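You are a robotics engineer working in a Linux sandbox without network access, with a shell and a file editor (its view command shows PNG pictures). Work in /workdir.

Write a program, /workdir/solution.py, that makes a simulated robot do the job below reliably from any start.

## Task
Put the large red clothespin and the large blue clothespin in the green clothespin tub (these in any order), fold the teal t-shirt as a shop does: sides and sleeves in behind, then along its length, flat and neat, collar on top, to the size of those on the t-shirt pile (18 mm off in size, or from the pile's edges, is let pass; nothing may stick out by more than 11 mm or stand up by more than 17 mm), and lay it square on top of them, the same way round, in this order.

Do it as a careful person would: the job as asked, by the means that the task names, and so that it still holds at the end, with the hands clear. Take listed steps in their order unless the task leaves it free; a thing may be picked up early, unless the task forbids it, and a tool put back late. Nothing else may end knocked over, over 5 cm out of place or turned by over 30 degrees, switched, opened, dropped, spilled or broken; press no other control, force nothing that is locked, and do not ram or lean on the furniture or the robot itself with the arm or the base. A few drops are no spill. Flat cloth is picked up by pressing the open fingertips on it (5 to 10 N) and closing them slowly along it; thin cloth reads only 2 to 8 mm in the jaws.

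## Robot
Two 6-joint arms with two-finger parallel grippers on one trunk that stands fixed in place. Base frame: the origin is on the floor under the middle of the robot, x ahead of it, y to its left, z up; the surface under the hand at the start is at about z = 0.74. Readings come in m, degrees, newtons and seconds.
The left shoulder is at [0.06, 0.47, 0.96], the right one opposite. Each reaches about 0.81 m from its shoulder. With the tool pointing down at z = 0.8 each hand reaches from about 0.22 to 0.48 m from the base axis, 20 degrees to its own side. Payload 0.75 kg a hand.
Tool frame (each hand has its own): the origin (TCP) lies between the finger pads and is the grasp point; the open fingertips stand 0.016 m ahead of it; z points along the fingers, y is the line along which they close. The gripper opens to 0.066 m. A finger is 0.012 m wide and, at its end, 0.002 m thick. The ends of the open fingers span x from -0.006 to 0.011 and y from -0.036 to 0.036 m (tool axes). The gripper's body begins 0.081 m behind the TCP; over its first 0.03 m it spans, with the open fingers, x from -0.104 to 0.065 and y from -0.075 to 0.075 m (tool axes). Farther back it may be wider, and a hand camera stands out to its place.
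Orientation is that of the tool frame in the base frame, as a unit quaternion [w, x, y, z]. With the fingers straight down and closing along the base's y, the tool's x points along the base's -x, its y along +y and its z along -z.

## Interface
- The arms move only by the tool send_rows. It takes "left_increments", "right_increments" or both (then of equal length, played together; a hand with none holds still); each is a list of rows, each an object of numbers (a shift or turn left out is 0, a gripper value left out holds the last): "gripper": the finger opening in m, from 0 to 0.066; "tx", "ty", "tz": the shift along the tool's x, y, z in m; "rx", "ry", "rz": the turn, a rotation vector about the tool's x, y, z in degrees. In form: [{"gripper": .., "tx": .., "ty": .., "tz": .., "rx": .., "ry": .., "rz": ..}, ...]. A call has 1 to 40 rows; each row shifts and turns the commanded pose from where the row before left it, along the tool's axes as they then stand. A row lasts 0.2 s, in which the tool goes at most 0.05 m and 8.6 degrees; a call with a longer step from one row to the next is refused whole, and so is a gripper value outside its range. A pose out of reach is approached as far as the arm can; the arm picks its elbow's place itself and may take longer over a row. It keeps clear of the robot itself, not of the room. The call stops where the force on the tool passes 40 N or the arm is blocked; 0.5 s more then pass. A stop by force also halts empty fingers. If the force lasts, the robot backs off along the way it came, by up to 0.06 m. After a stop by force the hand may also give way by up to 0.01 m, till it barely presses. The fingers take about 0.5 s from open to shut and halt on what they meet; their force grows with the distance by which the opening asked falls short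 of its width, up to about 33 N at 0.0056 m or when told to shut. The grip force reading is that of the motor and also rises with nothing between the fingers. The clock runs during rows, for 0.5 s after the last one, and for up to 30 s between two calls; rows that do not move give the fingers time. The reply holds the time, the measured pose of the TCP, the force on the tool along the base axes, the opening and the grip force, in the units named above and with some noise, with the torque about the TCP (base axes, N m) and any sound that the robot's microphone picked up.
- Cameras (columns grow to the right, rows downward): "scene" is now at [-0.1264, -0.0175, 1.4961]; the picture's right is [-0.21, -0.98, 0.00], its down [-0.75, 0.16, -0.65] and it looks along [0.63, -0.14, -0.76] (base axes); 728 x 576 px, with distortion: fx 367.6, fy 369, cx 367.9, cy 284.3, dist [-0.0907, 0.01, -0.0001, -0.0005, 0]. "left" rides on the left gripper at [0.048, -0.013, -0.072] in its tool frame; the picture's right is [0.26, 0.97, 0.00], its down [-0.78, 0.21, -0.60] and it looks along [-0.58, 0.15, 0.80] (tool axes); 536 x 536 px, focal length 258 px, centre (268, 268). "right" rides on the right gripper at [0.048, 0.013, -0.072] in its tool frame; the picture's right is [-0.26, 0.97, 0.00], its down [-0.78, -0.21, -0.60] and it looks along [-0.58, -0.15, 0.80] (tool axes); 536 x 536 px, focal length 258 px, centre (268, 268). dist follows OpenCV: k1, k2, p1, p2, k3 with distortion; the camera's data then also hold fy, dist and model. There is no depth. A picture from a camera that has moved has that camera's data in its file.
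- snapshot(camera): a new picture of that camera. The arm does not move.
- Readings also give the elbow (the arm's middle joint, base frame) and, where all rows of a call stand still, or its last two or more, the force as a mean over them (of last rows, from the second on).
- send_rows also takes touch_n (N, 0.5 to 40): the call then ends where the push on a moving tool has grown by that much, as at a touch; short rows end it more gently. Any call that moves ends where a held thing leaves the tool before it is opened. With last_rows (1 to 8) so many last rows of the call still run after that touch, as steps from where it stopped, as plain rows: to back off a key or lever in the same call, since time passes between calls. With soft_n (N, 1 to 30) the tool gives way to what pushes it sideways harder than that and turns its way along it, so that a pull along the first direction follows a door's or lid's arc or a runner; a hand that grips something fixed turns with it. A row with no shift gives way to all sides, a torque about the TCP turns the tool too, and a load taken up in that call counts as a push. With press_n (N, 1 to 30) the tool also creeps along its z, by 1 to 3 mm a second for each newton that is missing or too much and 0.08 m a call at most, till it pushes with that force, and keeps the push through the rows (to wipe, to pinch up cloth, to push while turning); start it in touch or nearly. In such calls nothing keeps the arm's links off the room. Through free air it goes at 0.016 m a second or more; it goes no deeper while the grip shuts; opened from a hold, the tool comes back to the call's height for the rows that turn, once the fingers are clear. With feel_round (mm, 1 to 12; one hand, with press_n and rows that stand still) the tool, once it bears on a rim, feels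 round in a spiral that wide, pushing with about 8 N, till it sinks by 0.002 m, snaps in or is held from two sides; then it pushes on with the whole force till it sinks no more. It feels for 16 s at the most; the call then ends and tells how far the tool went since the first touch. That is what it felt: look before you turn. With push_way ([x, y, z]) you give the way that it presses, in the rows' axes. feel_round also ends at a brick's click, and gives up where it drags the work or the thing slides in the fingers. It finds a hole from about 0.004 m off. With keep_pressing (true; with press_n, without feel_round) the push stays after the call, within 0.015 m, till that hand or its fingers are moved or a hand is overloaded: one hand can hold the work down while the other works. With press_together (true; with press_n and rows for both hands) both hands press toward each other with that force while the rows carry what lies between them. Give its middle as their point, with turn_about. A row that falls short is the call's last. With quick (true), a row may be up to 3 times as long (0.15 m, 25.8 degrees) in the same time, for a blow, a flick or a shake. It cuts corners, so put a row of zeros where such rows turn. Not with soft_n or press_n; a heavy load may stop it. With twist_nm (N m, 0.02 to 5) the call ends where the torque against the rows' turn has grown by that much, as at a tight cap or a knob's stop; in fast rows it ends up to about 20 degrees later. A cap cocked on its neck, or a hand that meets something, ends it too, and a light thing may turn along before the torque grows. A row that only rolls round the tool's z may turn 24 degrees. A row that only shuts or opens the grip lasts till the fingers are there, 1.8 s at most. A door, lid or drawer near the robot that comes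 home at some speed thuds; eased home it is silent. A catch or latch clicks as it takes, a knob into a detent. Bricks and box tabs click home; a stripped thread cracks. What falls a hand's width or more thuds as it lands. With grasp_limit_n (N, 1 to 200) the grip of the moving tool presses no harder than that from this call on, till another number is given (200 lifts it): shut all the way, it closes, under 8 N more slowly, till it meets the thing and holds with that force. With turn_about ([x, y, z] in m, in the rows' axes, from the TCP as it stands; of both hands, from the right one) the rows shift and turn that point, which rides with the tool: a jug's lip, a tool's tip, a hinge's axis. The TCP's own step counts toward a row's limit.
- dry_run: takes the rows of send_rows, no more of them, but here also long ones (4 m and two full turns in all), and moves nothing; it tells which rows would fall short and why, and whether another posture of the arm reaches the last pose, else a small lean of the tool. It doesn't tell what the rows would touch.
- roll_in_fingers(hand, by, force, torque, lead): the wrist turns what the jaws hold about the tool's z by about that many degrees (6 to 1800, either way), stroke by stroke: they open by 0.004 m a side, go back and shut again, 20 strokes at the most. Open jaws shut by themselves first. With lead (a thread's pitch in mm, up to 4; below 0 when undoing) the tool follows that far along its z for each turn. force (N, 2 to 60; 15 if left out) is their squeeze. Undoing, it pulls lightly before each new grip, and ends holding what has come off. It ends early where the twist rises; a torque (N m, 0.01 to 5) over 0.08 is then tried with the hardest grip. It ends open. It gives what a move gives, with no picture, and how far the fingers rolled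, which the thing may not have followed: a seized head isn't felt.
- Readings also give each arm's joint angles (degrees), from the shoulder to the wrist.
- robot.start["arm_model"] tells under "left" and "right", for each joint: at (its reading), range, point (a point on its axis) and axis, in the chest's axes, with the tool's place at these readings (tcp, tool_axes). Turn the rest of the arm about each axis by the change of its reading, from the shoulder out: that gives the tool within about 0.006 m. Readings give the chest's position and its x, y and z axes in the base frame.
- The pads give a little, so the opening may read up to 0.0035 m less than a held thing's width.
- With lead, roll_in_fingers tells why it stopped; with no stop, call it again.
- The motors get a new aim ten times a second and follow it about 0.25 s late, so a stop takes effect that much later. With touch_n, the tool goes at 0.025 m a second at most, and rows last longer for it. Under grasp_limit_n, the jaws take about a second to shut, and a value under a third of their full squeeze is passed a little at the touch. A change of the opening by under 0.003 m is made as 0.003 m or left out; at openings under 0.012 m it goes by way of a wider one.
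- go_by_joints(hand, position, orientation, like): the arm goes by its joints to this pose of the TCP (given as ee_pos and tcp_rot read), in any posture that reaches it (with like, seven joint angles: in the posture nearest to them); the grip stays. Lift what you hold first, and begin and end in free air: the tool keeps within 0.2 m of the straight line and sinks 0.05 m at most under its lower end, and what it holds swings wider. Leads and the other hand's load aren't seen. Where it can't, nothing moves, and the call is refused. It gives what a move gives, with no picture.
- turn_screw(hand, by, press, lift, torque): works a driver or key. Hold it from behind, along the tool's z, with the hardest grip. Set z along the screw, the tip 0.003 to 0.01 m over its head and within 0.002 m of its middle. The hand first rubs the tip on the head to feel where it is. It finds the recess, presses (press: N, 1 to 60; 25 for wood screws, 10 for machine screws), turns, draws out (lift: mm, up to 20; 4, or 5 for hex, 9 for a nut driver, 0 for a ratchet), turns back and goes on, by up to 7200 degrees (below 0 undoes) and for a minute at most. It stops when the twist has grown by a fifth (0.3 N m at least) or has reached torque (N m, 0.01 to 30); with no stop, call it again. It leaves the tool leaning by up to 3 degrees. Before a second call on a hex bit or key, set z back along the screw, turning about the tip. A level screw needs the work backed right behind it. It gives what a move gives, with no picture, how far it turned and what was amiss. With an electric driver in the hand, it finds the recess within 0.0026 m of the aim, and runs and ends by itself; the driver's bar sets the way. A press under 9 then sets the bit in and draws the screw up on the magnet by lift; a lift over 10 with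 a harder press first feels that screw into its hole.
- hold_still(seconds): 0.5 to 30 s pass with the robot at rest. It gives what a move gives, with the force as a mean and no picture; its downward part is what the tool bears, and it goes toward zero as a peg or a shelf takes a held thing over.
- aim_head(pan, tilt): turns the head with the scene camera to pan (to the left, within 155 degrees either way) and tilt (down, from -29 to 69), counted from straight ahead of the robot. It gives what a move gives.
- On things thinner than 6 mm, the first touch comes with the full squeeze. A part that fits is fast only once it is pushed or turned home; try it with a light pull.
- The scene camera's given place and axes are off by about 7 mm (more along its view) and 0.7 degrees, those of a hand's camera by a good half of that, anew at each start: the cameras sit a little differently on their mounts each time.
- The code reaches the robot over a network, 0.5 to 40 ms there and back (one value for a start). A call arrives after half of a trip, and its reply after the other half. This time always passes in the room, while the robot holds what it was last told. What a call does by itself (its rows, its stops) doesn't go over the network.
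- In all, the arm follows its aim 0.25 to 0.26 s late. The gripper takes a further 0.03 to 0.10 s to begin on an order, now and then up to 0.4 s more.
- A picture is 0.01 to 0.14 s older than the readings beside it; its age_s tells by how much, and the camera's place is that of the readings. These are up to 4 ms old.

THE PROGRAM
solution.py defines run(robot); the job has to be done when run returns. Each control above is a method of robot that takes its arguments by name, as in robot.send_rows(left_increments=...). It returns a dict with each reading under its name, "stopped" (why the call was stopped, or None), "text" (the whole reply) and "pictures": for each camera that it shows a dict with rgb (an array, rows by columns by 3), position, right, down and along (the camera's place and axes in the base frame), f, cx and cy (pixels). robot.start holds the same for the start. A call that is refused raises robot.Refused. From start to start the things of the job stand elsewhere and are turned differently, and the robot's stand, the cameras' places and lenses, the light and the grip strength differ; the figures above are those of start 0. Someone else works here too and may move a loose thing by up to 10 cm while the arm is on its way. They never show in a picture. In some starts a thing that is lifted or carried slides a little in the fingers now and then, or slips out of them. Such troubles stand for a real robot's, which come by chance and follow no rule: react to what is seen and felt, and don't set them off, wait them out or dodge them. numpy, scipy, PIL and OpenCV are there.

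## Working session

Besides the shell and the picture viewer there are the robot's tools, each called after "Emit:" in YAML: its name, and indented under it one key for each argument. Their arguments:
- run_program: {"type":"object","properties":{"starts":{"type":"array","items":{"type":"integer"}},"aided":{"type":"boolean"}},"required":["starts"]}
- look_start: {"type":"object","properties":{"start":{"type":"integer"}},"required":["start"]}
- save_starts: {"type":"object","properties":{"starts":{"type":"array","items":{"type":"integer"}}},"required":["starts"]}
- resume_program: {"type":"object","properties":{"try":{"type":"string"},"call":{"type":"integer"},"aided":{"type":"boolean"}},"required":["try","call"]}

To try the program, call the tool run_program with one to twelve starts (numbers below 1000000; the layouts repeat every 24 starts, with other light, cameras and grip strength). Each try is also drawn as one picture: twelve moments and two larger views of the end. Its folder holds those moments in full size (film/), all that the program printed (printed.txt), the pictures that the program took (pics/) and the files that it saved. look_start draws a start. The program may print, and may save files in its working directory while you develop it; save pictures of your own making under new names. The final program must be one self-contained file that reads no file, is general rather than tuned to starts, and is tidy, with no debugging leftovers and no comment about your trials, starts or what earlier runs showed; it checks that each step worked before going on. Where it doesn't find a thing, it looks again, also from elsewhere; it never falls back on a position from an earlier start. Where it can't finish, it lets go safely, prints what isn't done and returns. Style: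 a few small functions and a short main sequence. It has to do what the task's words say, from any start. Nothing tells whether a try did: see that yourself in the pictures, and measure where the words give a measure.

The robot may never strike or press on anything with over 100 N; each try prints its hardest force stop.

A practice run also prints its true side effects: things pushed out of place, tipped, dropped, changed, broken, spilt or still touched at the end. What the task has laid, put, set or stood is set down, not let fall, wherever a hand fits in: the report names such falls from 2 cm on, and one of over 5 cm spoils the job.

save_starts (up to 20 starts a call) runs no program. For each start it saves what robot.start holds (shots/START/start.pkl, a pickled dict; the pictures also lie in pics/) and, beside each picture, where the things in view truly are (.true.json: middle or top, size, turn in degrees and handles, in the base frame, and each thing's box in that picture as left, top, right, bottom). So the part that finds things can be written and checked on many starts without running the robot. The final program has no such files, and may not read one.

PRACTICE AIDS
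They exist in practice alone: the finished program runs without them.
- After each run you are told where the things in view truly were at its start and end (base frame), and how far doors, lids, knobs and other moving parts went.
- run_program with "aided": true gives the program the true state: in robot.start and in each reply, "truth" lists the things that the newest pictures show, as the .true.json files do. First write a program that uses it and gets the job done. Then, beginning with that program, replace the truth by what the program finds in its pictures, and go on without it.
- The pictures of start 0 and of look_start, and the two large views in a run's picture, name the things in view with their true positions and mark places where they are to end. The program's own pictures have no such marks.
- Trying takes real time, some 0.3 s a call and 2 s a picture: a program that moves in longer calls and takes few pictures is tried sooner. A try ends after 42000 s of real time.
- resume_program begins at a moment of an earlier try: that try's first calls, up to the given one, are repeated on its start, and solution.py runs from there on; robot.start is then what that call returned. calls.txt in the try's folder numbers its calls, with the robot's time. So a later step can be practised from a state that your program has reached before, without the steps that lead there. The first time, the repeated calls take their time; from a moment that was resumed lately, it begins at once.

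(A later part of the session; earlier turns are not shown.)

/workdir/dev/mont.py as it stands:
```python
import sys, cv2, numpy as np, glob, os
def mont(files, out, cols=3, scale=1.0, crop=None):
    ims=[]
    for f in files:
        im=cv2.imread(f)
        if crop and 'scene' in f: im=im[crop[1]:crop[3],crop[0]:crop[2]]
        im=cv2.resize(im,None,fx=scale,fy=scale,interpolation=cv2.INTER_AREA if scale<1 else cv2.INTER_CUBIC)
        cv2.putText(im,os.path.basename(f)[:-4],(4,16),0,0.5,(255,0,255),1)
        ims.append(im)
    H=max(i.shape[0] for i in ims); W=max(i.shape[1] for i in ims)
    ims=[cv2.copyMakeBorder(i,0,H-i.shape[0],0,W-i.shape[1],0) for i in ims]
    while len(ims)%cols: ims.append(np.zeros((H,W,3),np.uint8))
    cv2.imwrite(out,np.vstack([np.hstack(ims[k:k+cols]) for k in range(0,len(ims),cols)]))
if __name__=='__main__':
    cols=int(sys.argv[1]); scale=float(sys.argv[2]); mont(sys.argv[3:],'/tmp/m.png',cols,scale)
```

```bash
cd /workdir; grep -v TRUTH runs/005_start0/printed.txt | cut -c1-330 | sed 's/ pics=\[\]//; s/ w=0.066 gf=0.[0-9]//' | head -150
```

```text
#1 t=2.1 real=1 left cmd=[0.3 0.3 0.9] err=[-1.6 -2.  -1. ] rot=[-0.3  0.2 -0.1] F=[3.9, -4.1, 0.7] stop=None
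#1 t=2.1 real=1 right cmd=[ 0.3 -0.3  0.9] err=[1.5 5.  1.7] rot=[0.6 0.1 0.1] F=[4.1, 3.7, 0.3] stop=None
#2 t=2.8 real=2 left cmd=[0.301 0.3   0.9  ] err=[-2.1 -1.6 -1.9] rot=[-0.5  0.3 -0.1] F=[0.7, -1.6, -0.5] stop=None
#3 t=3.5 real=2 left cmd=[0.302 0.3   0.9  ] err=[-3.3 -0.8 -1.8] rot=[-0.5  0.5 -0.1] F=[-2.8, 0.6, -1.9] stop=None
#4 t=4.2 real=3 left cmd=[0.303 0.3   0.9  ] err=[-4.3 -0.8 -1.8] rot=[-0.5  0.5 -0.1] F=[-4.7, 1.2, -1.2] stop=None
#5 t=4.9 real=3 left cmd=[0.304 0.3   0.9  ] err=[-3.5 -0.7  0.2] rot=[-0.5  0.3  0. ] F=[-7.1, 2.6, -1.0] stop=None
#6 t=5.6 real=4 left cmd=[0.305 0.3   0.9  ] err=[-3.6 -0.9  0. ] rot=[-0.5  0.3  0. ] F=[-6.3, 2.0, -0.6] stop=None
#7 t=6.3 real=5 left cmd=[0.306 0.3   0.9  ] err=[-4.5 -1.   0. ] rot=[-0.6  0.3  0. ] F=[-5.3, 2.5, 0.1] stop=None
#8 t=7.1 real=5 left cmd=[0.307 0.3   0.9  ] err=[-4.5 -1.  -0.2] rot=[-0.5  0.3  0. ] F=[-5.4, 3.3, -0.8] stop=None
#9 t=7.8 real=5 left cmd=[0.308 0.3   0.9  ] err=[-4.1 -1.  -0.5] rot=[-0.5  0.3  0. ] F=[-5.6, 2.6, -0.9] stop=None
#10 t=8.5 real=6 left cmd=[0.307 0.3   0.9  ] err=[-2.8 -1.  -0.5] rot=[-0.5  0.3  0. ] F=[-6.1, 2.6, -1.1] stop=None
#11 t=9.2 real=6 left cmd=[0.306 0.3   0.9  ] err=[-1.8 -0.9 -0.3] rot=[-0.5  0.3  0. ] F=[-3.8, 2.4, -1.7] stop=None
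#12 t=9.9 real=7 left cmd=[0.305 0.3   0.9  ] err=[-0.7 -1.  -0.2] rot=[-0.5  0.3  0. ] F=[-0.1, -0.7, 0.3] stop=None
#13 t=10.6 real=7 left cmd=[0.304 0.3   0.9  ] err=[ 0.3 -1.  -0.2] rot=[-0.5  0.3  0. ] F=[1.4, -1.2, -0.5] stop=None
#14 t=11.3 real=8 left cmd=[0.303 0.3   0.9  ] err=[ 1.1 -0.8 -0.5] rot=[-0.5  0.3  0. ] F=[5.7, -3.1, 0.1] stop=None
#15 t=12.1 real=8 left cmd=[0.302 0.3   0.9  ] err=[ 1.7 -1.  -0.6] rot=[-0.5  0.3  0.1] F=[5.6, -3.8, -0.7] stop=None
#16 t=12.8 real=9 left cmd=[0.301 0.3   0.9  ] err=[ 1.5 -1.2 -0.6] rot=[-0.5  0.3  0.1] F=[6.4, -2.7, -1.7] stop=None
#17 t=13.5 real=9 left cmd=[0.3 0.3 0.9] err=[ 1.6 -0.5 -0.4] rot=[-0.5  0.3  0.1] F=[6.6, -2.6, -0.7] stop=None
--- left [0.3, 0.3]
#18 t=14.2 real=10 left cmd=[0.3  0.3  0.92] err=[-2.5  2.  -4.8] rot=[-0.1  1.   0.1] F=[0.9, 1.3, -4.4] stop=None
#19 t=15.3 real=11 left cmd=[0.3 0.3 0.8] err=[ 2.5 -2.5  5.4] rot=[-1.  -0.2  0.3] F=[2.1, -0.7, 3.4] stop=None

#20 t=18.4 real=13 left cmd=[0.3   0.3   0.745] err=[ 2.9 -4.1 11.4] rot=[-0.8 -0.2  0.6] F=[1.3, 0.2, 0.3] stop=stopped in row 12 (left hand): the force on the tool changed by as much as was asked; the commanded pose now lies on the row's line, as far along as the tool got
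stopped in row 12 (left hand): the force on the tool changed by as much as was asked; the commanded pose now lies on the row's line, as far along as the tool got
#21 t=19.9 real=15 left cmd=[0.3029 0.2959 0.7564] err=[ 0.2 -0.2  0. ] rot=[-0.8 -0.3  0.3] F=[0.3, 2.9, 10.4] w=0.0656 gf=0.0 stop=None

#22 t=21.4 real=16 left cmd=[0.3  0.3  0.92] err=[ -8.5   4.9 -11.4] rot=[0.  0.8 0.2] F=[-1.5, 1.0, -4.6] stop=None
#23 t=22.2 real=16 left cmd=[0.3  0.3  0.95] err=[ -7.3   4.4 -10.5] rot=[0.1 0.8 0.2] F=[0.9, -0.6, -3.9] stop=None
--- left [0.25, -0.05]
#24 t=24.7 real=18 left cmd=[ 0.25 -0.05  0.92] err=[-2.1  9.  -4. ] rot=[0.3 0.1 0.8] F=[-2.7, 8.6, 0.7] stop=None
#25 t=25.8 real=19 left cmd=[ 0.25 -0.05  0.8 ] err=[-0.5  3.1  3.6] rot=[-0.3 -0.3  0.1] F=[0.5, -1.1, 2.8] stop=None

#26 t=27.9 real=21 left cmd=[ 0.25  -0.05   0.745] err=[-0.6  2.2 30.3] rot=[-0.4 -0.4 -0. ] F=[-0.2, -1.6, 1.6] stop=stopped in row 8 (left hand): the force on the tool changed by as much as was asked (hand on the robot's body); the commanded pose now lies on the row's line, as far along as the tool got
left hand out of reach, approached as far as the arm can: row 8 (row 8: the arm would meet the robot's body; short by 0.005 m and 0.0 degrees) | stopped in row 8 (left hand): the force on the tool changed by as much as was asked (hand on the robot's body); the commanded pose now lies on the row's line, as far along as the tool g
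#27 t=29.4 real=23 left cmd=[ 0.2494 -0.0478  0.7753] err=[ 1.5 -4.1  0.2] rot=[-0.9 -0.6  0. ] F=[-3.6, 11.2, 9.8] stop=None

#28 t=30.8 real=23 left cmd=[ 0.25 -0.05  0.92] err=[ -0.3   4.7 -22.5] rot=[ 0.8 -0.1  0.3] F=[1.0, -0.2, -4.3] stop=None
#29 t=33.3 real=25 left cmd=[0.3  0.3  0.95] err=[ -1.3   0.  -12.9] rot=[-1.1 -0.2 -0.5] F=[5.9, -4.5, -0.2] stop=None
--- right [0.28, -0.3]
#30 t=34.0 real=26 right cmd=[ 0.28 -0.3   0.92] err=[ 3.1  4.  -0.4] rot=[0.7 0.1 0.3] F=[5.4, 3.2, 0.1] stop=None
#31 t=35.1 real=27 right cmd=[ 0.28 -0.3   0.8 ] err=[5.5 6.7 4. ] rot=[ 1.  -0.3  0. ] F=[1.9, 0.7, 2.8] stop=None

#32 t=38.1 real=29 right cmd=[ 0.28  -0.3    0.745] err=[ 4.2  6.4 12.1] rot=[ 1.  -0.5 -0.2] F=[-1.2, -0.2, -0.9] w=0.0658 gf=0.1 stop=stopped in row 12 (right hand): the force on the tool changed by as much as was asked; the commanded pose now lies on the row's line, as far along as the tool got
stopped in row 12 (right hand): the force on the tool changed by as much as was asked; the commanded pose now lies on the row's line, as far along as the tool got
#33 t=39.7 real=31 right cmd=[ 0.2842 -0.2936  0.7571] err=[ 0.   0.1 -0.1] rot=[ 1.  -0.5 -0.2] F=[-3.1, -0.7, 7.7] w=0.0659 gf=0.0 stop=None

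#34 t=41.2 real=32 right cmd=[ 0.28 -0.3   0.92] err=[-5.6 -4.4 -7.8] rot=[ 0.3  0.5 -0.1] F=[-1.3, -0.2, -4.7] stop=None
--- right [0.25, -0.05]
#35 t=43.1 real=33 right cmd=[ 0.25 -0.05  0.92] err=[ -1.7 -10.   -2.4] rot=[ 0.2 -0.3  0. ] F=[-3.0, -8.2, -0.9] stop=None
#36 t=44.2 real=34 right cmd=[ 0.25 -0.05  0.8 ] err=[ 2.  -3.2  2.8] rot=[ 0.8 -0.6 -0.1] F=[1.7, 0.6, 2.0] stop=None

#37 t=46.6 real=36 right cmd=[ 0.25  -0.05   0.745] err=[ 1.1 -5.1 23.6] rot=[-0.2 -0.2 -0.2] F=[0.2, -2.7, -2.6] stop=stopped in row 9 (right hand): the force on the tool changed by as much as was asked; the commanded pose now lies on the row's line, as far along as the tool got
stopped in row 9 (right hand): the force on the tool changed by as much as was asked; the commanded pose now lies on the row's line, as far along as the tool got
#38 t=48.1 real=38 right cmd=[ 0.2511 -0.0551  0.7686] err=[ 1.9  3.7 -7.3] rot=[ 0.9 -0.7 -0.2] F=[-1.3, -3.2, 3.7] stop=None

#39 t=49.4 real=39 right cmd=[ 0.25 -0.05  0.92] err=[ -4.8  -7.5 -13.8] rot=[-0.6  0.  -0.1] F=[0.4, -0.5, -5.4] stop=None
--- right [0.25, -0.05]
#40 t=52.3 real=41 right cmd=[ 0.25 -0.05  0.92] err=[-4.2 -5.7 -9.6] rot=[-0.5 -0.2 -0.8] F=[-0.5, -1.9, -1.9] stop=None
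#41 t=53.5 real=42 right cmd=[ 0.25 -0.05  0.8 ] err=[-0.8  0.6  1.3] rot=[ 0.8 -0.6 -0.6] F=[0.2, 2.0, 3.0] stop=None

#42 t=56.0 real=44 right cmd=[ 0.25  -0.05   0.745] err=[-0.4  1.5 16.5] rot=[ 0.9 -0.7 -0.6] F=[-0.5, 2.1, 3.5] stop=None
right hand out of reach, approached as far as the arm can: row 10 (row 10: the arm would meet the robot's body; short by 0.005 m and 0.0 degrees)
#43 t=56.7 real=46 right cmd=[ 0.2496 -0.0485  0.7615] err=[ 0.  -0.1 -0.3] rot=[ 0.9 -0.7 -0.6] F=[-0.1, -0.3, 4.4] stop=None
right hand out of reach, approached as far as the arm can: row 1 (row 1: the arm would meet the robot's body; short by 0.0 m and 0.0 degrees)
#44 t=58.0 real=47 right cmd=[ 0.25 -0.05  0.92] err=[ -4.6  -6.3 -17.6] rot=[-0.9  0.1 -0.6] F=[-0.4, -1.0, -4.6] stop=None
--- right [0.66, -0.3]
#45 t=61.2 real=49 right cmd=[ 0.66 -0.3   0.92] err=[-12.   -7.  -10.3] rot=[0.9 0.8 0. ] F=[-11.8, -3.4, -0.1] stop=None
#46 t=62.3 real=50 right cmd=[ 0.66 -0.3   0.8 ] err=[-3.7 -2.  -1. ] rot=[ 1.2  0.  -0.3] F=[1.6, -0.5, 2.8] stop=None

#47 t=64.8 real=52 right cmd=[ 0.66  -0.3    0.745] err=[-6.2 -2.3 11.7] rot=[ 1.   0.6 -0.3] F=[1.4, 0.6, -1.6] stop=stopped in row 10 (right hand): the force on the tool changed by as much as was asked; the commanded pose now lies on the row's line, as far along as the tool got
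stopped in row 10 (right hand): the force on the tool changed by as much as was asked; the commanded pose now lies on the row's line, as far along as the tool got
#48 t=66.4 real=54 right cmd=[ 0.6538 -0.3023  0.7567] err=[6.2 1.8 0. ] rot=[ 1.   0.3 -0.3] F=[-17.9, -4.8, 10.8] stop=None

#49 t=67.9 real=55 right cmd=[ 0.66 -0.3   0.92] err=[ -2.6  -0.8 -24.5] rot=[0.7 1.8 0. ] F=[0.5, 0.2, -4.9] stop=None
--- right [0.66, -0.07]
#50 t=69.6 real=56 right cmd=[ 0.66 -0.07  0.92] err=[ 1.7 -4.1 -3.2] rot=[ 0.5  0.6 -0.6] F=[-16.5, -10.4, -0.9] stop=None
#51 t=70.7 real=57 right cmd=[ 0.66 -0.07  0.8 ] err=[ 3.  -3.9  1.4] rot=[ 0.8  0.2 -0.6] F=[-0.6, -0.4, 2.1] stop=None

#52 t=71.7 real=58 right cmd=[ 0.66  -0.07   0.745] err=[ 1.2 -5.2 44.2] rot=[ 0.2  0.9 -0.6] F=[5.7, 3.3, -4.0] stop=stopped in row 2 (right hand): the force on the tool changed by as much as was asked; the commanded pose now lies on the row's line, as far along as the tool got
stopped in row 2 (right hand): the force on the tool changed by as much as was asked; the commanded pose now lies on the row's line, as far along as the tool got
#53 t=73.4 real=61 right cmd=[ 0.6612 -0.0752  0.7892] err=[8.8 6.3 5.8] rot=[ 0.5  0.3 -0.4] F=[-11.0, -7.8, 4.1] stop=None

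#54 t=74.7 real=61 right cmd=[ 0.66 -0.07  0.92] err=[  0.   -4.5 -25.3] rot=[-0.5  1.7 -0.5] F=[0.4, -0.5, -4.9] stop=None
#55 t=77.6 real=63 right cmd=[ 0.4 -0.1  1.3] err=[  1.4  -3.  -11.4] rot=[-0.4  0.5 -0.6] F=[0.8, -2.3, -5.5] stop=None
 [48.7, -9.1, 0.0, 87.6, -11.0, 22.6, 11.1]
#56 t=78.9 real=65 right cmd=[0.4 0.  1.4] err=[-3.4 -6.7 -1. ] rot=[ 0.3  0.  -0.7] F=[-7.0, -8.2, -11.7] stop=None
 [53.8, 11.1, 0.0, 47.6, 0.8, 31.1, -0.6]
#57 t=80.2 real=66 right cmd=[0.35 0.   1.5 ] err=[-1.6 -7.9 -0.5] rot=[ 0.1 -0.1 -0.5] F=[-3.4, -11.6, -11.0] stop=None
 [59.9, 13.5, 0.0, 36.5, -14.8, 20.4, 12.0]
#58 t=84.1 real=70 right cmd=[ 0.22 -0.2   0.9 ] err=[0.3 4.8 3.8] rot=[ 1.3 -1.1 -0.1] F=[0.5, 1.7, 2.6] stop=None
 [59.9, -0.6, 0.0, 122.1, -0.4, 56.7, 60.2]
#59 t=85.2 real=71 right cmd=[ 0.22 -0.2   0.78] err=[2.  7.1 2.2] rot=[ 1.3 -0.9 -0.3] F=[0.5, 2.2, 2.2] stop=None
 [59.8, 17.2, 0.0, 128.3, -0.2, 33.0, 60.1]
#60 t=86.0 real=72 right cmd=[ 0.18 -0.2   0.78] err=[27.4  5.2 -3.4] rot=[ 0.7 -0.6 -0.1] F=[3.3, 4.1, -2.4] stop=None
right hand out of reach, approached as far as the arm can: row 1 (row 1: the arm would meet the robot's body; short by 0.004 m and 0.0 degrees) [61.9, 17.4, 0.0, 129.8, -0.2, 31.9, 62.1]
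#61 t=87.1 real=73 right cmd=[ 0.18 -0.2   0.78] err=[24.6  2.7 -0.4] rot=[ 0.5 -0.8 -0.2] F=[-5.0, -4.1, 2.5] stop=None
 [52.2, 22.7, 0.0, 122.3, 20.8, 48.6, 36.5]
{'stopped': None, 'text': 'right hand would fall short: row 2 (row 2: the arm is stretched; short by 0.532 m and 0.0 degrees; no clear posture reaches the last pose from here)', 'right hand would fall short': 'row 2 (row 2: the arm is stretched; short by 0.532 m and 0.0 degrees; no clear posture reaches the last pose from here)'
```

```bash
cd /workdir; ls runs/005_start0/pics | grep png | tr '\n' ' '; cat > dev/cam.py <<'EOF'
import json, cv2, numpy as np
def load(path):
    path=path[:-4] if path.endswith('.png') else path
    d=json.load(open(path+'.json'))
    p={k:(np.array(v) if isinstance(v,list) else v) for k,v in d.items()}
    p['rgb']=cv2.imread(path+'.png')[:,:,::-1].copy()
    return p
def project(p, X):
    d=np.asarray(X,float)-p['position']
    z=d@p['along']; x=(d@p['right'])/z; y=(d@p['down'])/z
    k=p.get('dist',np.zeros(5)); r2=x*x+y*y; s=1+k[0]*r2+k[1]*r2*r2+k[4]*r2**3
    xd=x*s+2*k[2]*x*y+k[3]*(r2+2*x*x); yd=y*s+k[2]*(r2+2*y*y)+2*k[3]*x*y
    return np.stack([p['cx']+p['f']*xd,p['cy']+p.get('fy',p['f'])*yd],-1)
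def ortho(p, z=0.74, x0=0.1,x1=0.95,y0=-0.95,y1=0.55,res=0.0015):
    xs=np.arange(x1,x0,-res); ys=np.arange(y1,y0,-res)
    X,Y=np.meshgrid(xs,ys,indexing='ij')
    P=np.stack([X,Y,np.full_like(X,z)],-1)
    uv=project(p,P).astype(np.float32)
    uv[((P-p['position'])@p['along'])<0.02]=-10
    return cv2.remap(p['rgb'],uv[...,0],uv[...,1],cv2.INTER_CUBIC)
def grid(im,x1=0.95,y1=0.55,res=0.0015):
    im=im.copy()
    for x in np.arange(-1,1.01,0.1):
        r=int(round((x1-x)/res)); c=int(round((y1-x)/res))
        if 0<=r<im.shape[0]: im[r,::4]=(255,0,255); cv2.putText(im,f'{x:.1f}',(2,r-2),0,0.4,(255,0,255),1)
        if 0<=c<im.shape[1]: im[::4,c]=(255,0,255); cv2.putText(im,f'{x:.1f}',(c+2,12),0,0.4,(255,0,255),1)
    return im
EOF
cd dev; python3 -c "
from cam import *
import glob
ims=[grid(ortho(load(f))) for f in ['../runs/004_start0/pics/005_scene','../runs/004_start0/pics/009_right','../runs/004_start0/pics/007_right','../runs/004_start0/pics/000_left']]
cv2.imwrite('/tmp/m.png',np.vstack([np.hstack(ims[:2]),np.hstack(ims[2:])])[:,:,::-1])
"
```

```text
000_left.png 000_right.png 000_scene.png 021_left.png 023_left.png 026_left.png 027_scene.png 033_left.png 035_left.png 037_left.png 038_scene.png 044_right.png 046_right.png 048_right.png 049_scene.png 053_right.png 056_right.png 058_right.png 059_scene.png 064_right.png 066_right.png 068_right.png 069_scene.png 074_right.png 076_right.png 078_right.png 079_scene.png 083_right.png 086_right.png 088_right.png 089_scene.png 094_scene.png 096_scene.png 098_scene.png 100_scene.png 102_scene.png 104_scene.png 106_scene.png 
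```

View /tmp/m.png

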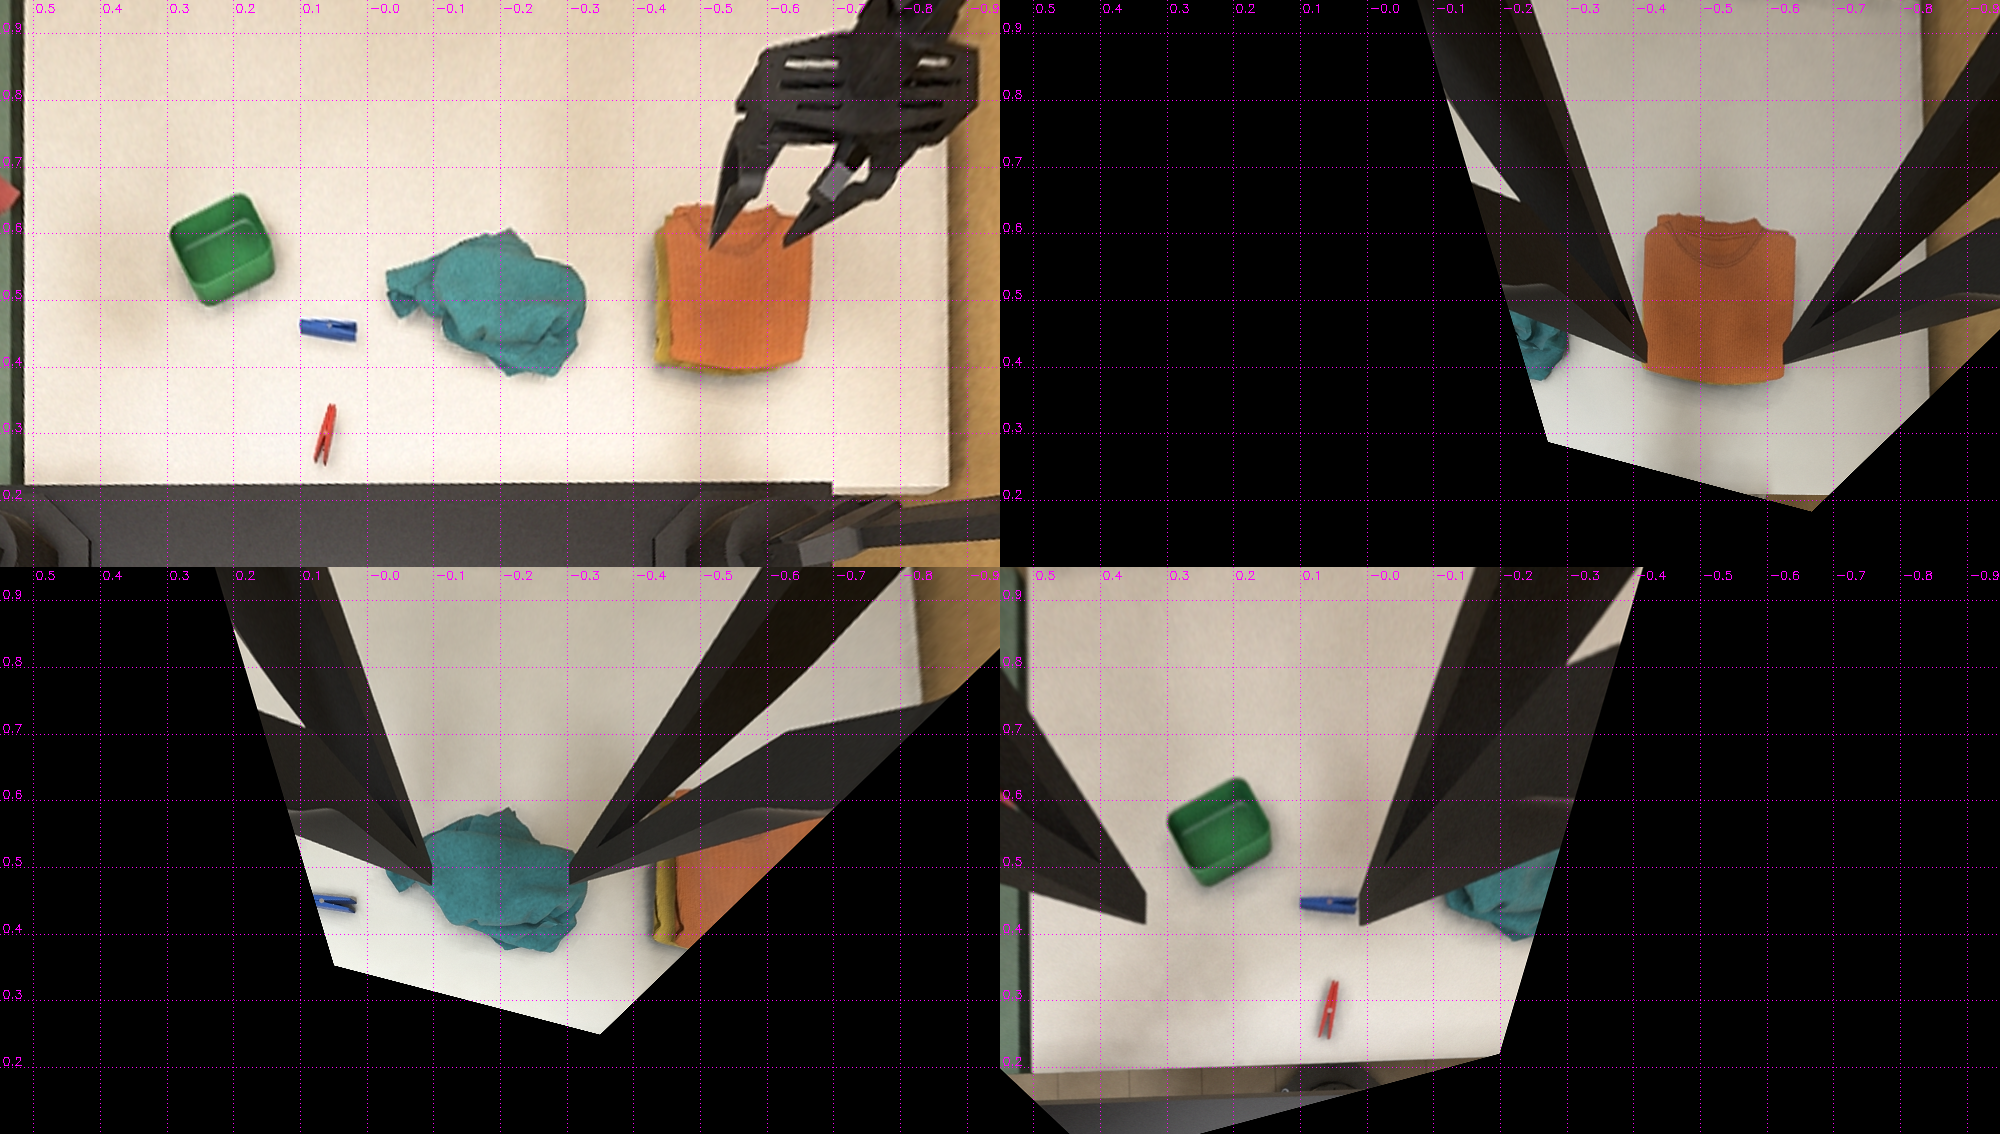

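```bash
cd /workdir/dev; python3 -c "
from cam import *
import pickle
ims=[]
for i in range(24):
    p=pickle.load(open(f'../shots/{i}/start.pkl','rb'))['pictures']['scene']
    im=ortho(p,x0=0.1,x1=1.1,y0=-0.95,y1=0.65,res=0.0033)
    for x in (0.2,0.4,0.6): im[int((1.1-x)/0.0033),::3]=(255,0,255)
    for y in (0.4,0.2,0,-0.2,-0.4): im[::3,int((0.65-y)/0.0033)]=(255,0,255) if y else (0,0,255)
    cv2.putText(im,str(i),(5,25),0,0.8,(255,255,255),2)
    ims.append(im)
cv2.imwrite('/tmp/m.png',np.vstack([np.hstack(ims[k:k+4]) for k in range(0,24,4)])[:,:,::-1])
"
```

```text
(no output)
```

View /tmp/m.png

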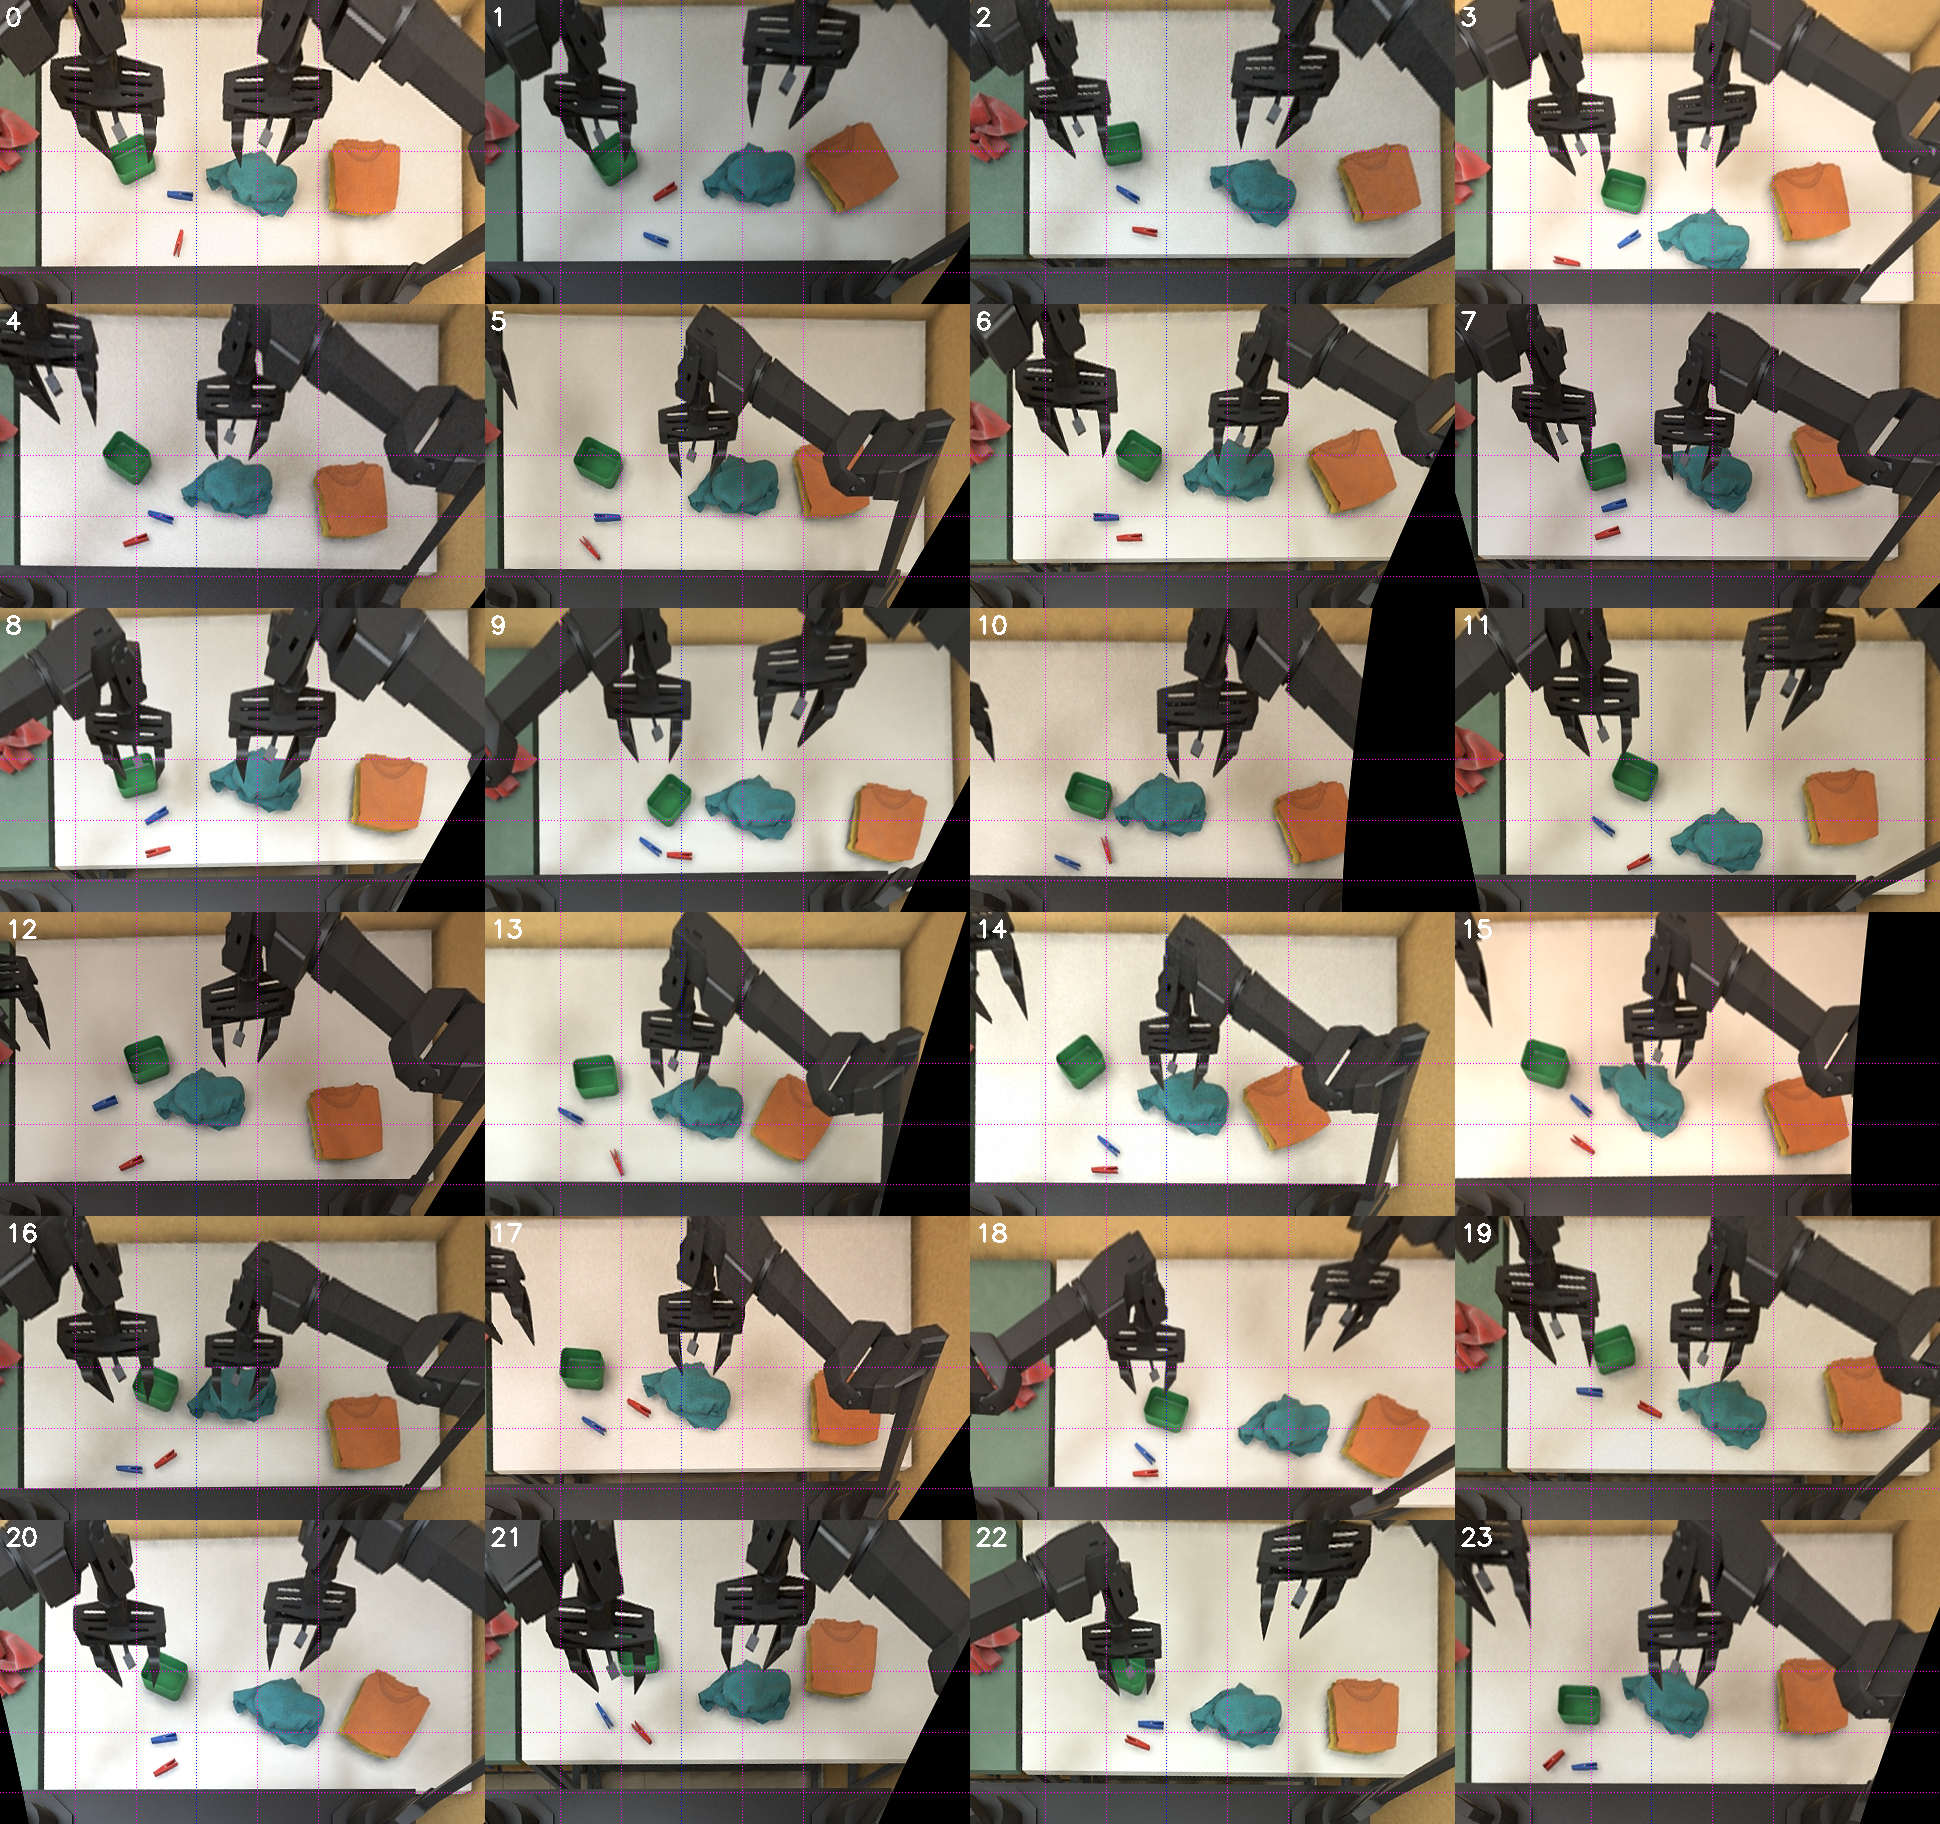

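```bash
cd /workdir; cat > dev/lib1.py <<'EOF'
import time, json
import numpy as np, cv2
from scipy.spatial.transform import Rotation as Rot

TABLE = 0.74
HANDS = ('left', 'right')
SHOULDER = {'left': np.array([0.06, 0.47, 0.96]), 'right': np.array([0.06, -0.47, 0.96])}
RESUME = None

def quat_rot(q):
    return Rot.from_quat([q[1], q[2], q[3], q[0]])

def tool(yaw=0.0, tilt=0.0, roll=0.0):
    return Rot.from_euler('ZYZ', [yaw, -tilt, roll], degrees=True) * Rot.from_matrix(np.diag([-1.0, 1.0, -1.0]))

def radial(h, p):
    d = np.array(p)[:2] - SHOULDER[h][:2]
    return np.degrees(np.arctan2(d[1], d[0]))

def wrist_reach(h, p, R):
    return np.linalg.norm(np.array(p) - R.apply([0, 0, 0.2]) - SHOULDER[h])

def reach(h, p, yaw=None, least=0.0):
    yaw = radial(h, p) if yaw is None else yaw
    for t in np.arange(least, 120, 1.0):
        if wrist_reach(h, p, tool(yaw, t)) < 0.572:
            return tool(yaw, t)
    raise ValueError(f'out of reach {h} {p}')

def tip_height(R):
    return -min(R.apply([x, 0, 0.016])[2] for x in (-0.006, 0.011))

def at(p, z):
    return np.array([p[0], p[1], z], float)

class Arms:
    def __init__(s, robot):
        s.robot = robot; s.last = robot.start; s.t0 = time.time(); s.n = 0
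        s.truth = None
        if RESUME:
            s.cmd = {h: (np.array(RESUME[h][0]), Rot.from_quat(RESUME[h][1])) for h in HANDS}
            s.grip = {h: RESUME[h][2] for h in HANDS}; s.n = RESUME['n']
            if 'left_ee_pos' not in s.last: s.last = RESUME['last']
        else:
            s.cmd = {h: s.pose(h) for h in HANDS}
            s.grip = {h: 0.066 for h in HANDS}
    def call(s, name, **kw):
        r = getattr(s.robot, name)(**kw); s.n += 1
        if 'left_ee_pos' in r: s.last = r
        for t in r.get('truth', []):
            if 'teal' in t['name']: s.truth = t
        st = {h: [list(s.cmd[h][0]), list(s.cmd[h][1].as_quat()), s.grip[h]] for h in HANDS}
        st['n'] = s.n; st['last'] = {k: v for k, v in s.last.items() if k.startswith(('left_', 'right_', 't')) and k not in ('text', 'truth')}
        with open('state.jsonl', 'a') as f: f.write(json.dumps(st) + '\n')
        return r
    def pose(s, h):
        return np.array(s.last[h + '_ee_pos']), quat_rot(s.last[h + '_tcp_rot'])
    def play(s, *segs, **kw):
        hands = [h for h in HANDS if any(h in g or h + '_grip' in g for g in segs)]
        rows = {h: [] for h in hands}
        for g in segs:
            goal = {h: g.get(h, s.cmd[h]) for h in hands}
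            goal = {h: (np.array(v[0], float), v[1]) if isinstance(v, tuple) else (np.array(v, float), s.cmd[h][1]) for h, v in goal.items()}
            turn = 24 if kw.get('quick') else 8
            n = max([g.get('rows', 1)] + [int(np.ceil(max(np.linalg.norm(goal[h][0] - s.cmd[h][0]) / g.get('step', 0.045), np.degrees((s.cmd[h][1].inv() * goal[h][1]).magnitude()) / turn))) for h in hands])
            for h in hands:
                (p0, R0), (p1, R1) = s.cmd[h], goal[h]
                rv = (R0.inv() * R1).as_rotvec() / n
                g0, g1 = s.grip[h], g.get(h + '_grip', s.grip[h])
                for i in range(n):
                    d = (R0 * Rot.from_rotvec(rv * i)).inv().apply((p1 - p0) / n)
                    row = dict(zip(('tx', 'ty', 'tz', 'rx', 'ry', 'rz'), map(float, [*d, *np.degrees(rv)])))
                    if g0 != g1: row['gripper'] = float(np.clip(g0 + (g1 - g0) * (i + 1) / n, 0, 0.066))
                    rows[h].append(row)
                s.cmd[h] = (p1, R1); s.grip[h] = g1
        for k in range(0, len(rows[hands[0]]), 40):
            r = s.call('send_rows', **{h + '_increments': rows[h][k:k + 40] for h in hands}, **kw)
            s.report(hands)
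            if r['stopped'] or 'out of reach' in r['text']:
                for h in hands: s.cmd[h] = s.pose(h)
                return False
        return True
    def report(s, hs):
        for h in hs:
            p, R = s.pose(h)
            print(f"#{s.n} t={s.last['t']} r={time.time()-s.t0:.0f} {h[0]} pos={np.round(p,3)} err={np.round((p-s.cmd[h][0])*1000).astype(int)} F={s.last[h+'_wrist_force']} w={s.last[h+'_grip_width']} gf={s.last[h+'_gripper_force']}")
        x = ' | '.join(l for l in s.last['text'].split('\n') if not l.startswith(('left_', 'right_', 'chest', 'head', 'left joints', 'right joints', 't:')))
        if x: print('   !!', x)
    def snap(s, cam='scene'):
        r = s.call('snapshot', camera=cam)
        t = s.truth
        print(f"#{s.n} snap {cam}", *([f"own={t['own_corners']} neck={t['neck']} open={t['lies_open']} top={t['top_z']}", {k: v for k, v in t.items() if k not in ('own_corners', 'neck', 'lies_open', 'top_z', 'corners', 'centre', 'name')}] if t and cam == 'scene' else []))
        return r['pictures'][cam]
    def pinch(s, pts, opening=0.05, press=0.012, over=0.06, pic=False):
        low = {h: at(p, TABLE + tip_height(R)) for h, (p, R) in pts.items()}
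        s.play({**{h: (low[h] + [0, 0, over], R) for h, (p, R) in pts.items()}, **{h + '_grip': opening for h in pts}}, {h: low[h] + [0, 0, 0.02] for h in pts})
        aim = {h: at(s.cmd[h][0] + (low[h] - s.pose(h)[0]), low[h][2] - press) for h in pts}
        if pic:
            for h in pts: s.snap(h)
        s.play({**aim, 'step': 0.015}, {'rows': 1}, {**{h + '_grip': 0.0 for h in pts}, 'rows': 6}, {'rows': 1})
        if pic:
            for h in pts: s.snap(h)
EOF
cat > dev/mk.py <<'EOF'
"""mk.py lib.py exp.py [try call]: join a library and an experiment into solution.py"""
import sys, json, os
src=open(sys.argv[1]).read()+'\n'+open(sys.argv[2]).read()
if len(sys.argv)>3:
    st=[json.loads(l) for l in open(f'/workdir/runs/{sys.argv[3]}/state.jsonl')]
    st=[s for s in st if s['n']==int(sys.argv[4])][0]
    src=src.replace('RESUME = None','RESUME = '+repr(st))
open('/workdir/solution.py','w').write(src)
EOF
cat > dev/e.py <<'EOF'
def run(robot):
    A = Arms(robot)
    A.play(dict(left=([0.30, 0.40, 1.05], tool(0))))
    A.call('aim_head', pan=0, tilt=40)
    p = np.array([0.51, -0.05, 0.76])
    A.pinch({'right': (p, reach('right', p, least=15))}, pic=True)
    q = [0.45, -0.05, 1.0]; q2 = [0.42, -0.05, 1.38]
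    A.play(dict(right=(q, reach('right', q, least=30))))
    A.snap(); A.snap('right')
    A.play(dict(right=(q2, reach('right', q2, least=70))), dict(rows=3))
    A.snap()
    A.play(dict(left=([0.35, 0.25, 1.0], tool(-70, 60))))
    A.snap('left'); A.snap()
EOF
python3 dev/mk.py dev/lib1.py dev/e.py
```

```text
(no output)
```

Emit:
run_program:
  starts: [0]
  aided: true

```text
start 0: the program ran to its end; ended at 22 s after 14 calls; force stops 0; side effects: tee is still touched; picture: runs/006_start0/film.png
truly, at the start (base frame, m): large red clothespin middle [0.292, 0.067, 0.748], turned 167.0 degrees; peg tub top [0.553, 0.215, 0.744], turned -64.0 degrees; large blue clothespin middle [0.448, 0.064, 0.748], turned -96.0 degrees; teal t-shirt middle [0.483, -0.173, 0.768], its own corners (two of the hem, then the upper outer ends) [[0.485, -0.216, 0.743], [0.425, -0.2, 0.741], [0.506, -0.033, 0.741], [0.524, -0.251, 0.745]], the middle of its top edge [0.539, -0.223, 0.742], 22% lying open
truly, at the end (base frame, m): large red clothespin middle [0.292, 0.067, 0.748], turned 167.0 degrees; peg tub top [0.553, 0.215, 0.744], turned -64.0 degrees; large blue clothespin middle [0.448, 0.064, 0.748], turned -96.0 degrees; teal t-shirt middle [0.431, -0.049, 1.13], its own corners (two of the hem, then the upper outer ends) [[0.409, -0.084, 0.891], [0.408, 0.031, 1.08], [0.431, -0.033, 1.373], [0.461, -0.043, 0.901]], the middle of its top edge [0.46, 0.034, 1.14], 10% lying open; green clothespin tub middle [0.553, 0.215, 0.76], turned -64.0 degrees
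#1 t=2.0 r=1 l pos=[0.299 0.4   1.048] err=[-1  0 -2] F=[5.6, -1.9, 3.6] w=0.066 gf=0.0
#3 t=5.6 r=5 r pos=[ 0.506 -0.051  0.779] err=[-4 -1  1] F=[-7.7, -5.8, 3.0] w=0.0494 gf=0.1
#4 snap right
#5 t=13.9 r=106 r pos=[ 0.519 -0.046  0.76 ] err=[ 5  4 13] F=[-2.3, -3.1, 10.1] w=0.0084 gf=11.0
#6 snap right
#7 t=15.7 r=125 r pos=[ 0.453 -0.05   0.989] err=[  3   0 -11] F=[8.8, 9.7, -0.1] w=0.008 gf=9.1
#8 snap scene own=[[0.506, -0.178, 0.741], [0.409, -0.132, 0.742], [0.454, -0.038, 0.971], [0.537, -0.188, 0.741]] neck=[0.534, -0.043, 0.754] open=0.21 top=1.011 {}
#9 snap right
#10 t=18.6 r=151 r pos=[ 0.423 -0.053  1.375] err=[ 3 -3 -5] F=[-7.2, -8.5, -11.8] w=0.008 gf=9.3
#11 snap scene own=[[0.416, -0.09, 0.891], [0.396, 0.025, 1.078], [0.431, -0.033, 1.372], [0.463, -0.046, 0.9]] neck=[0.452, 0.034, 1.139] open=0.1 top=1.405 {}
#12 t=21.6 r=175 l pos=[0.349 0.248 1.003] err=[-1 -2  3] F=[-0.2, -0.4, 3.5] w=0.066 gf=0.1
#13 snap left
#14 snap scene own=[[0.409, -0.084, 0.891], [0.408, 0.031, 1.08], [0.431, -0.033, 1.373], [0.461, -0.043, 0.901]] neck=[0.46, 0.034, 1.14] open=0.1 top=1.406 {}
```

```bash
cd /workdir; ls runs/006_start0; python3 dev/mont.py 4 0.75 $(ls runs/006_start0/pics/*.png | grep -v /000_)
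```

```text
calls.txt
film
film.png
pics
printed.txt
solution.py
state.jsonl
```

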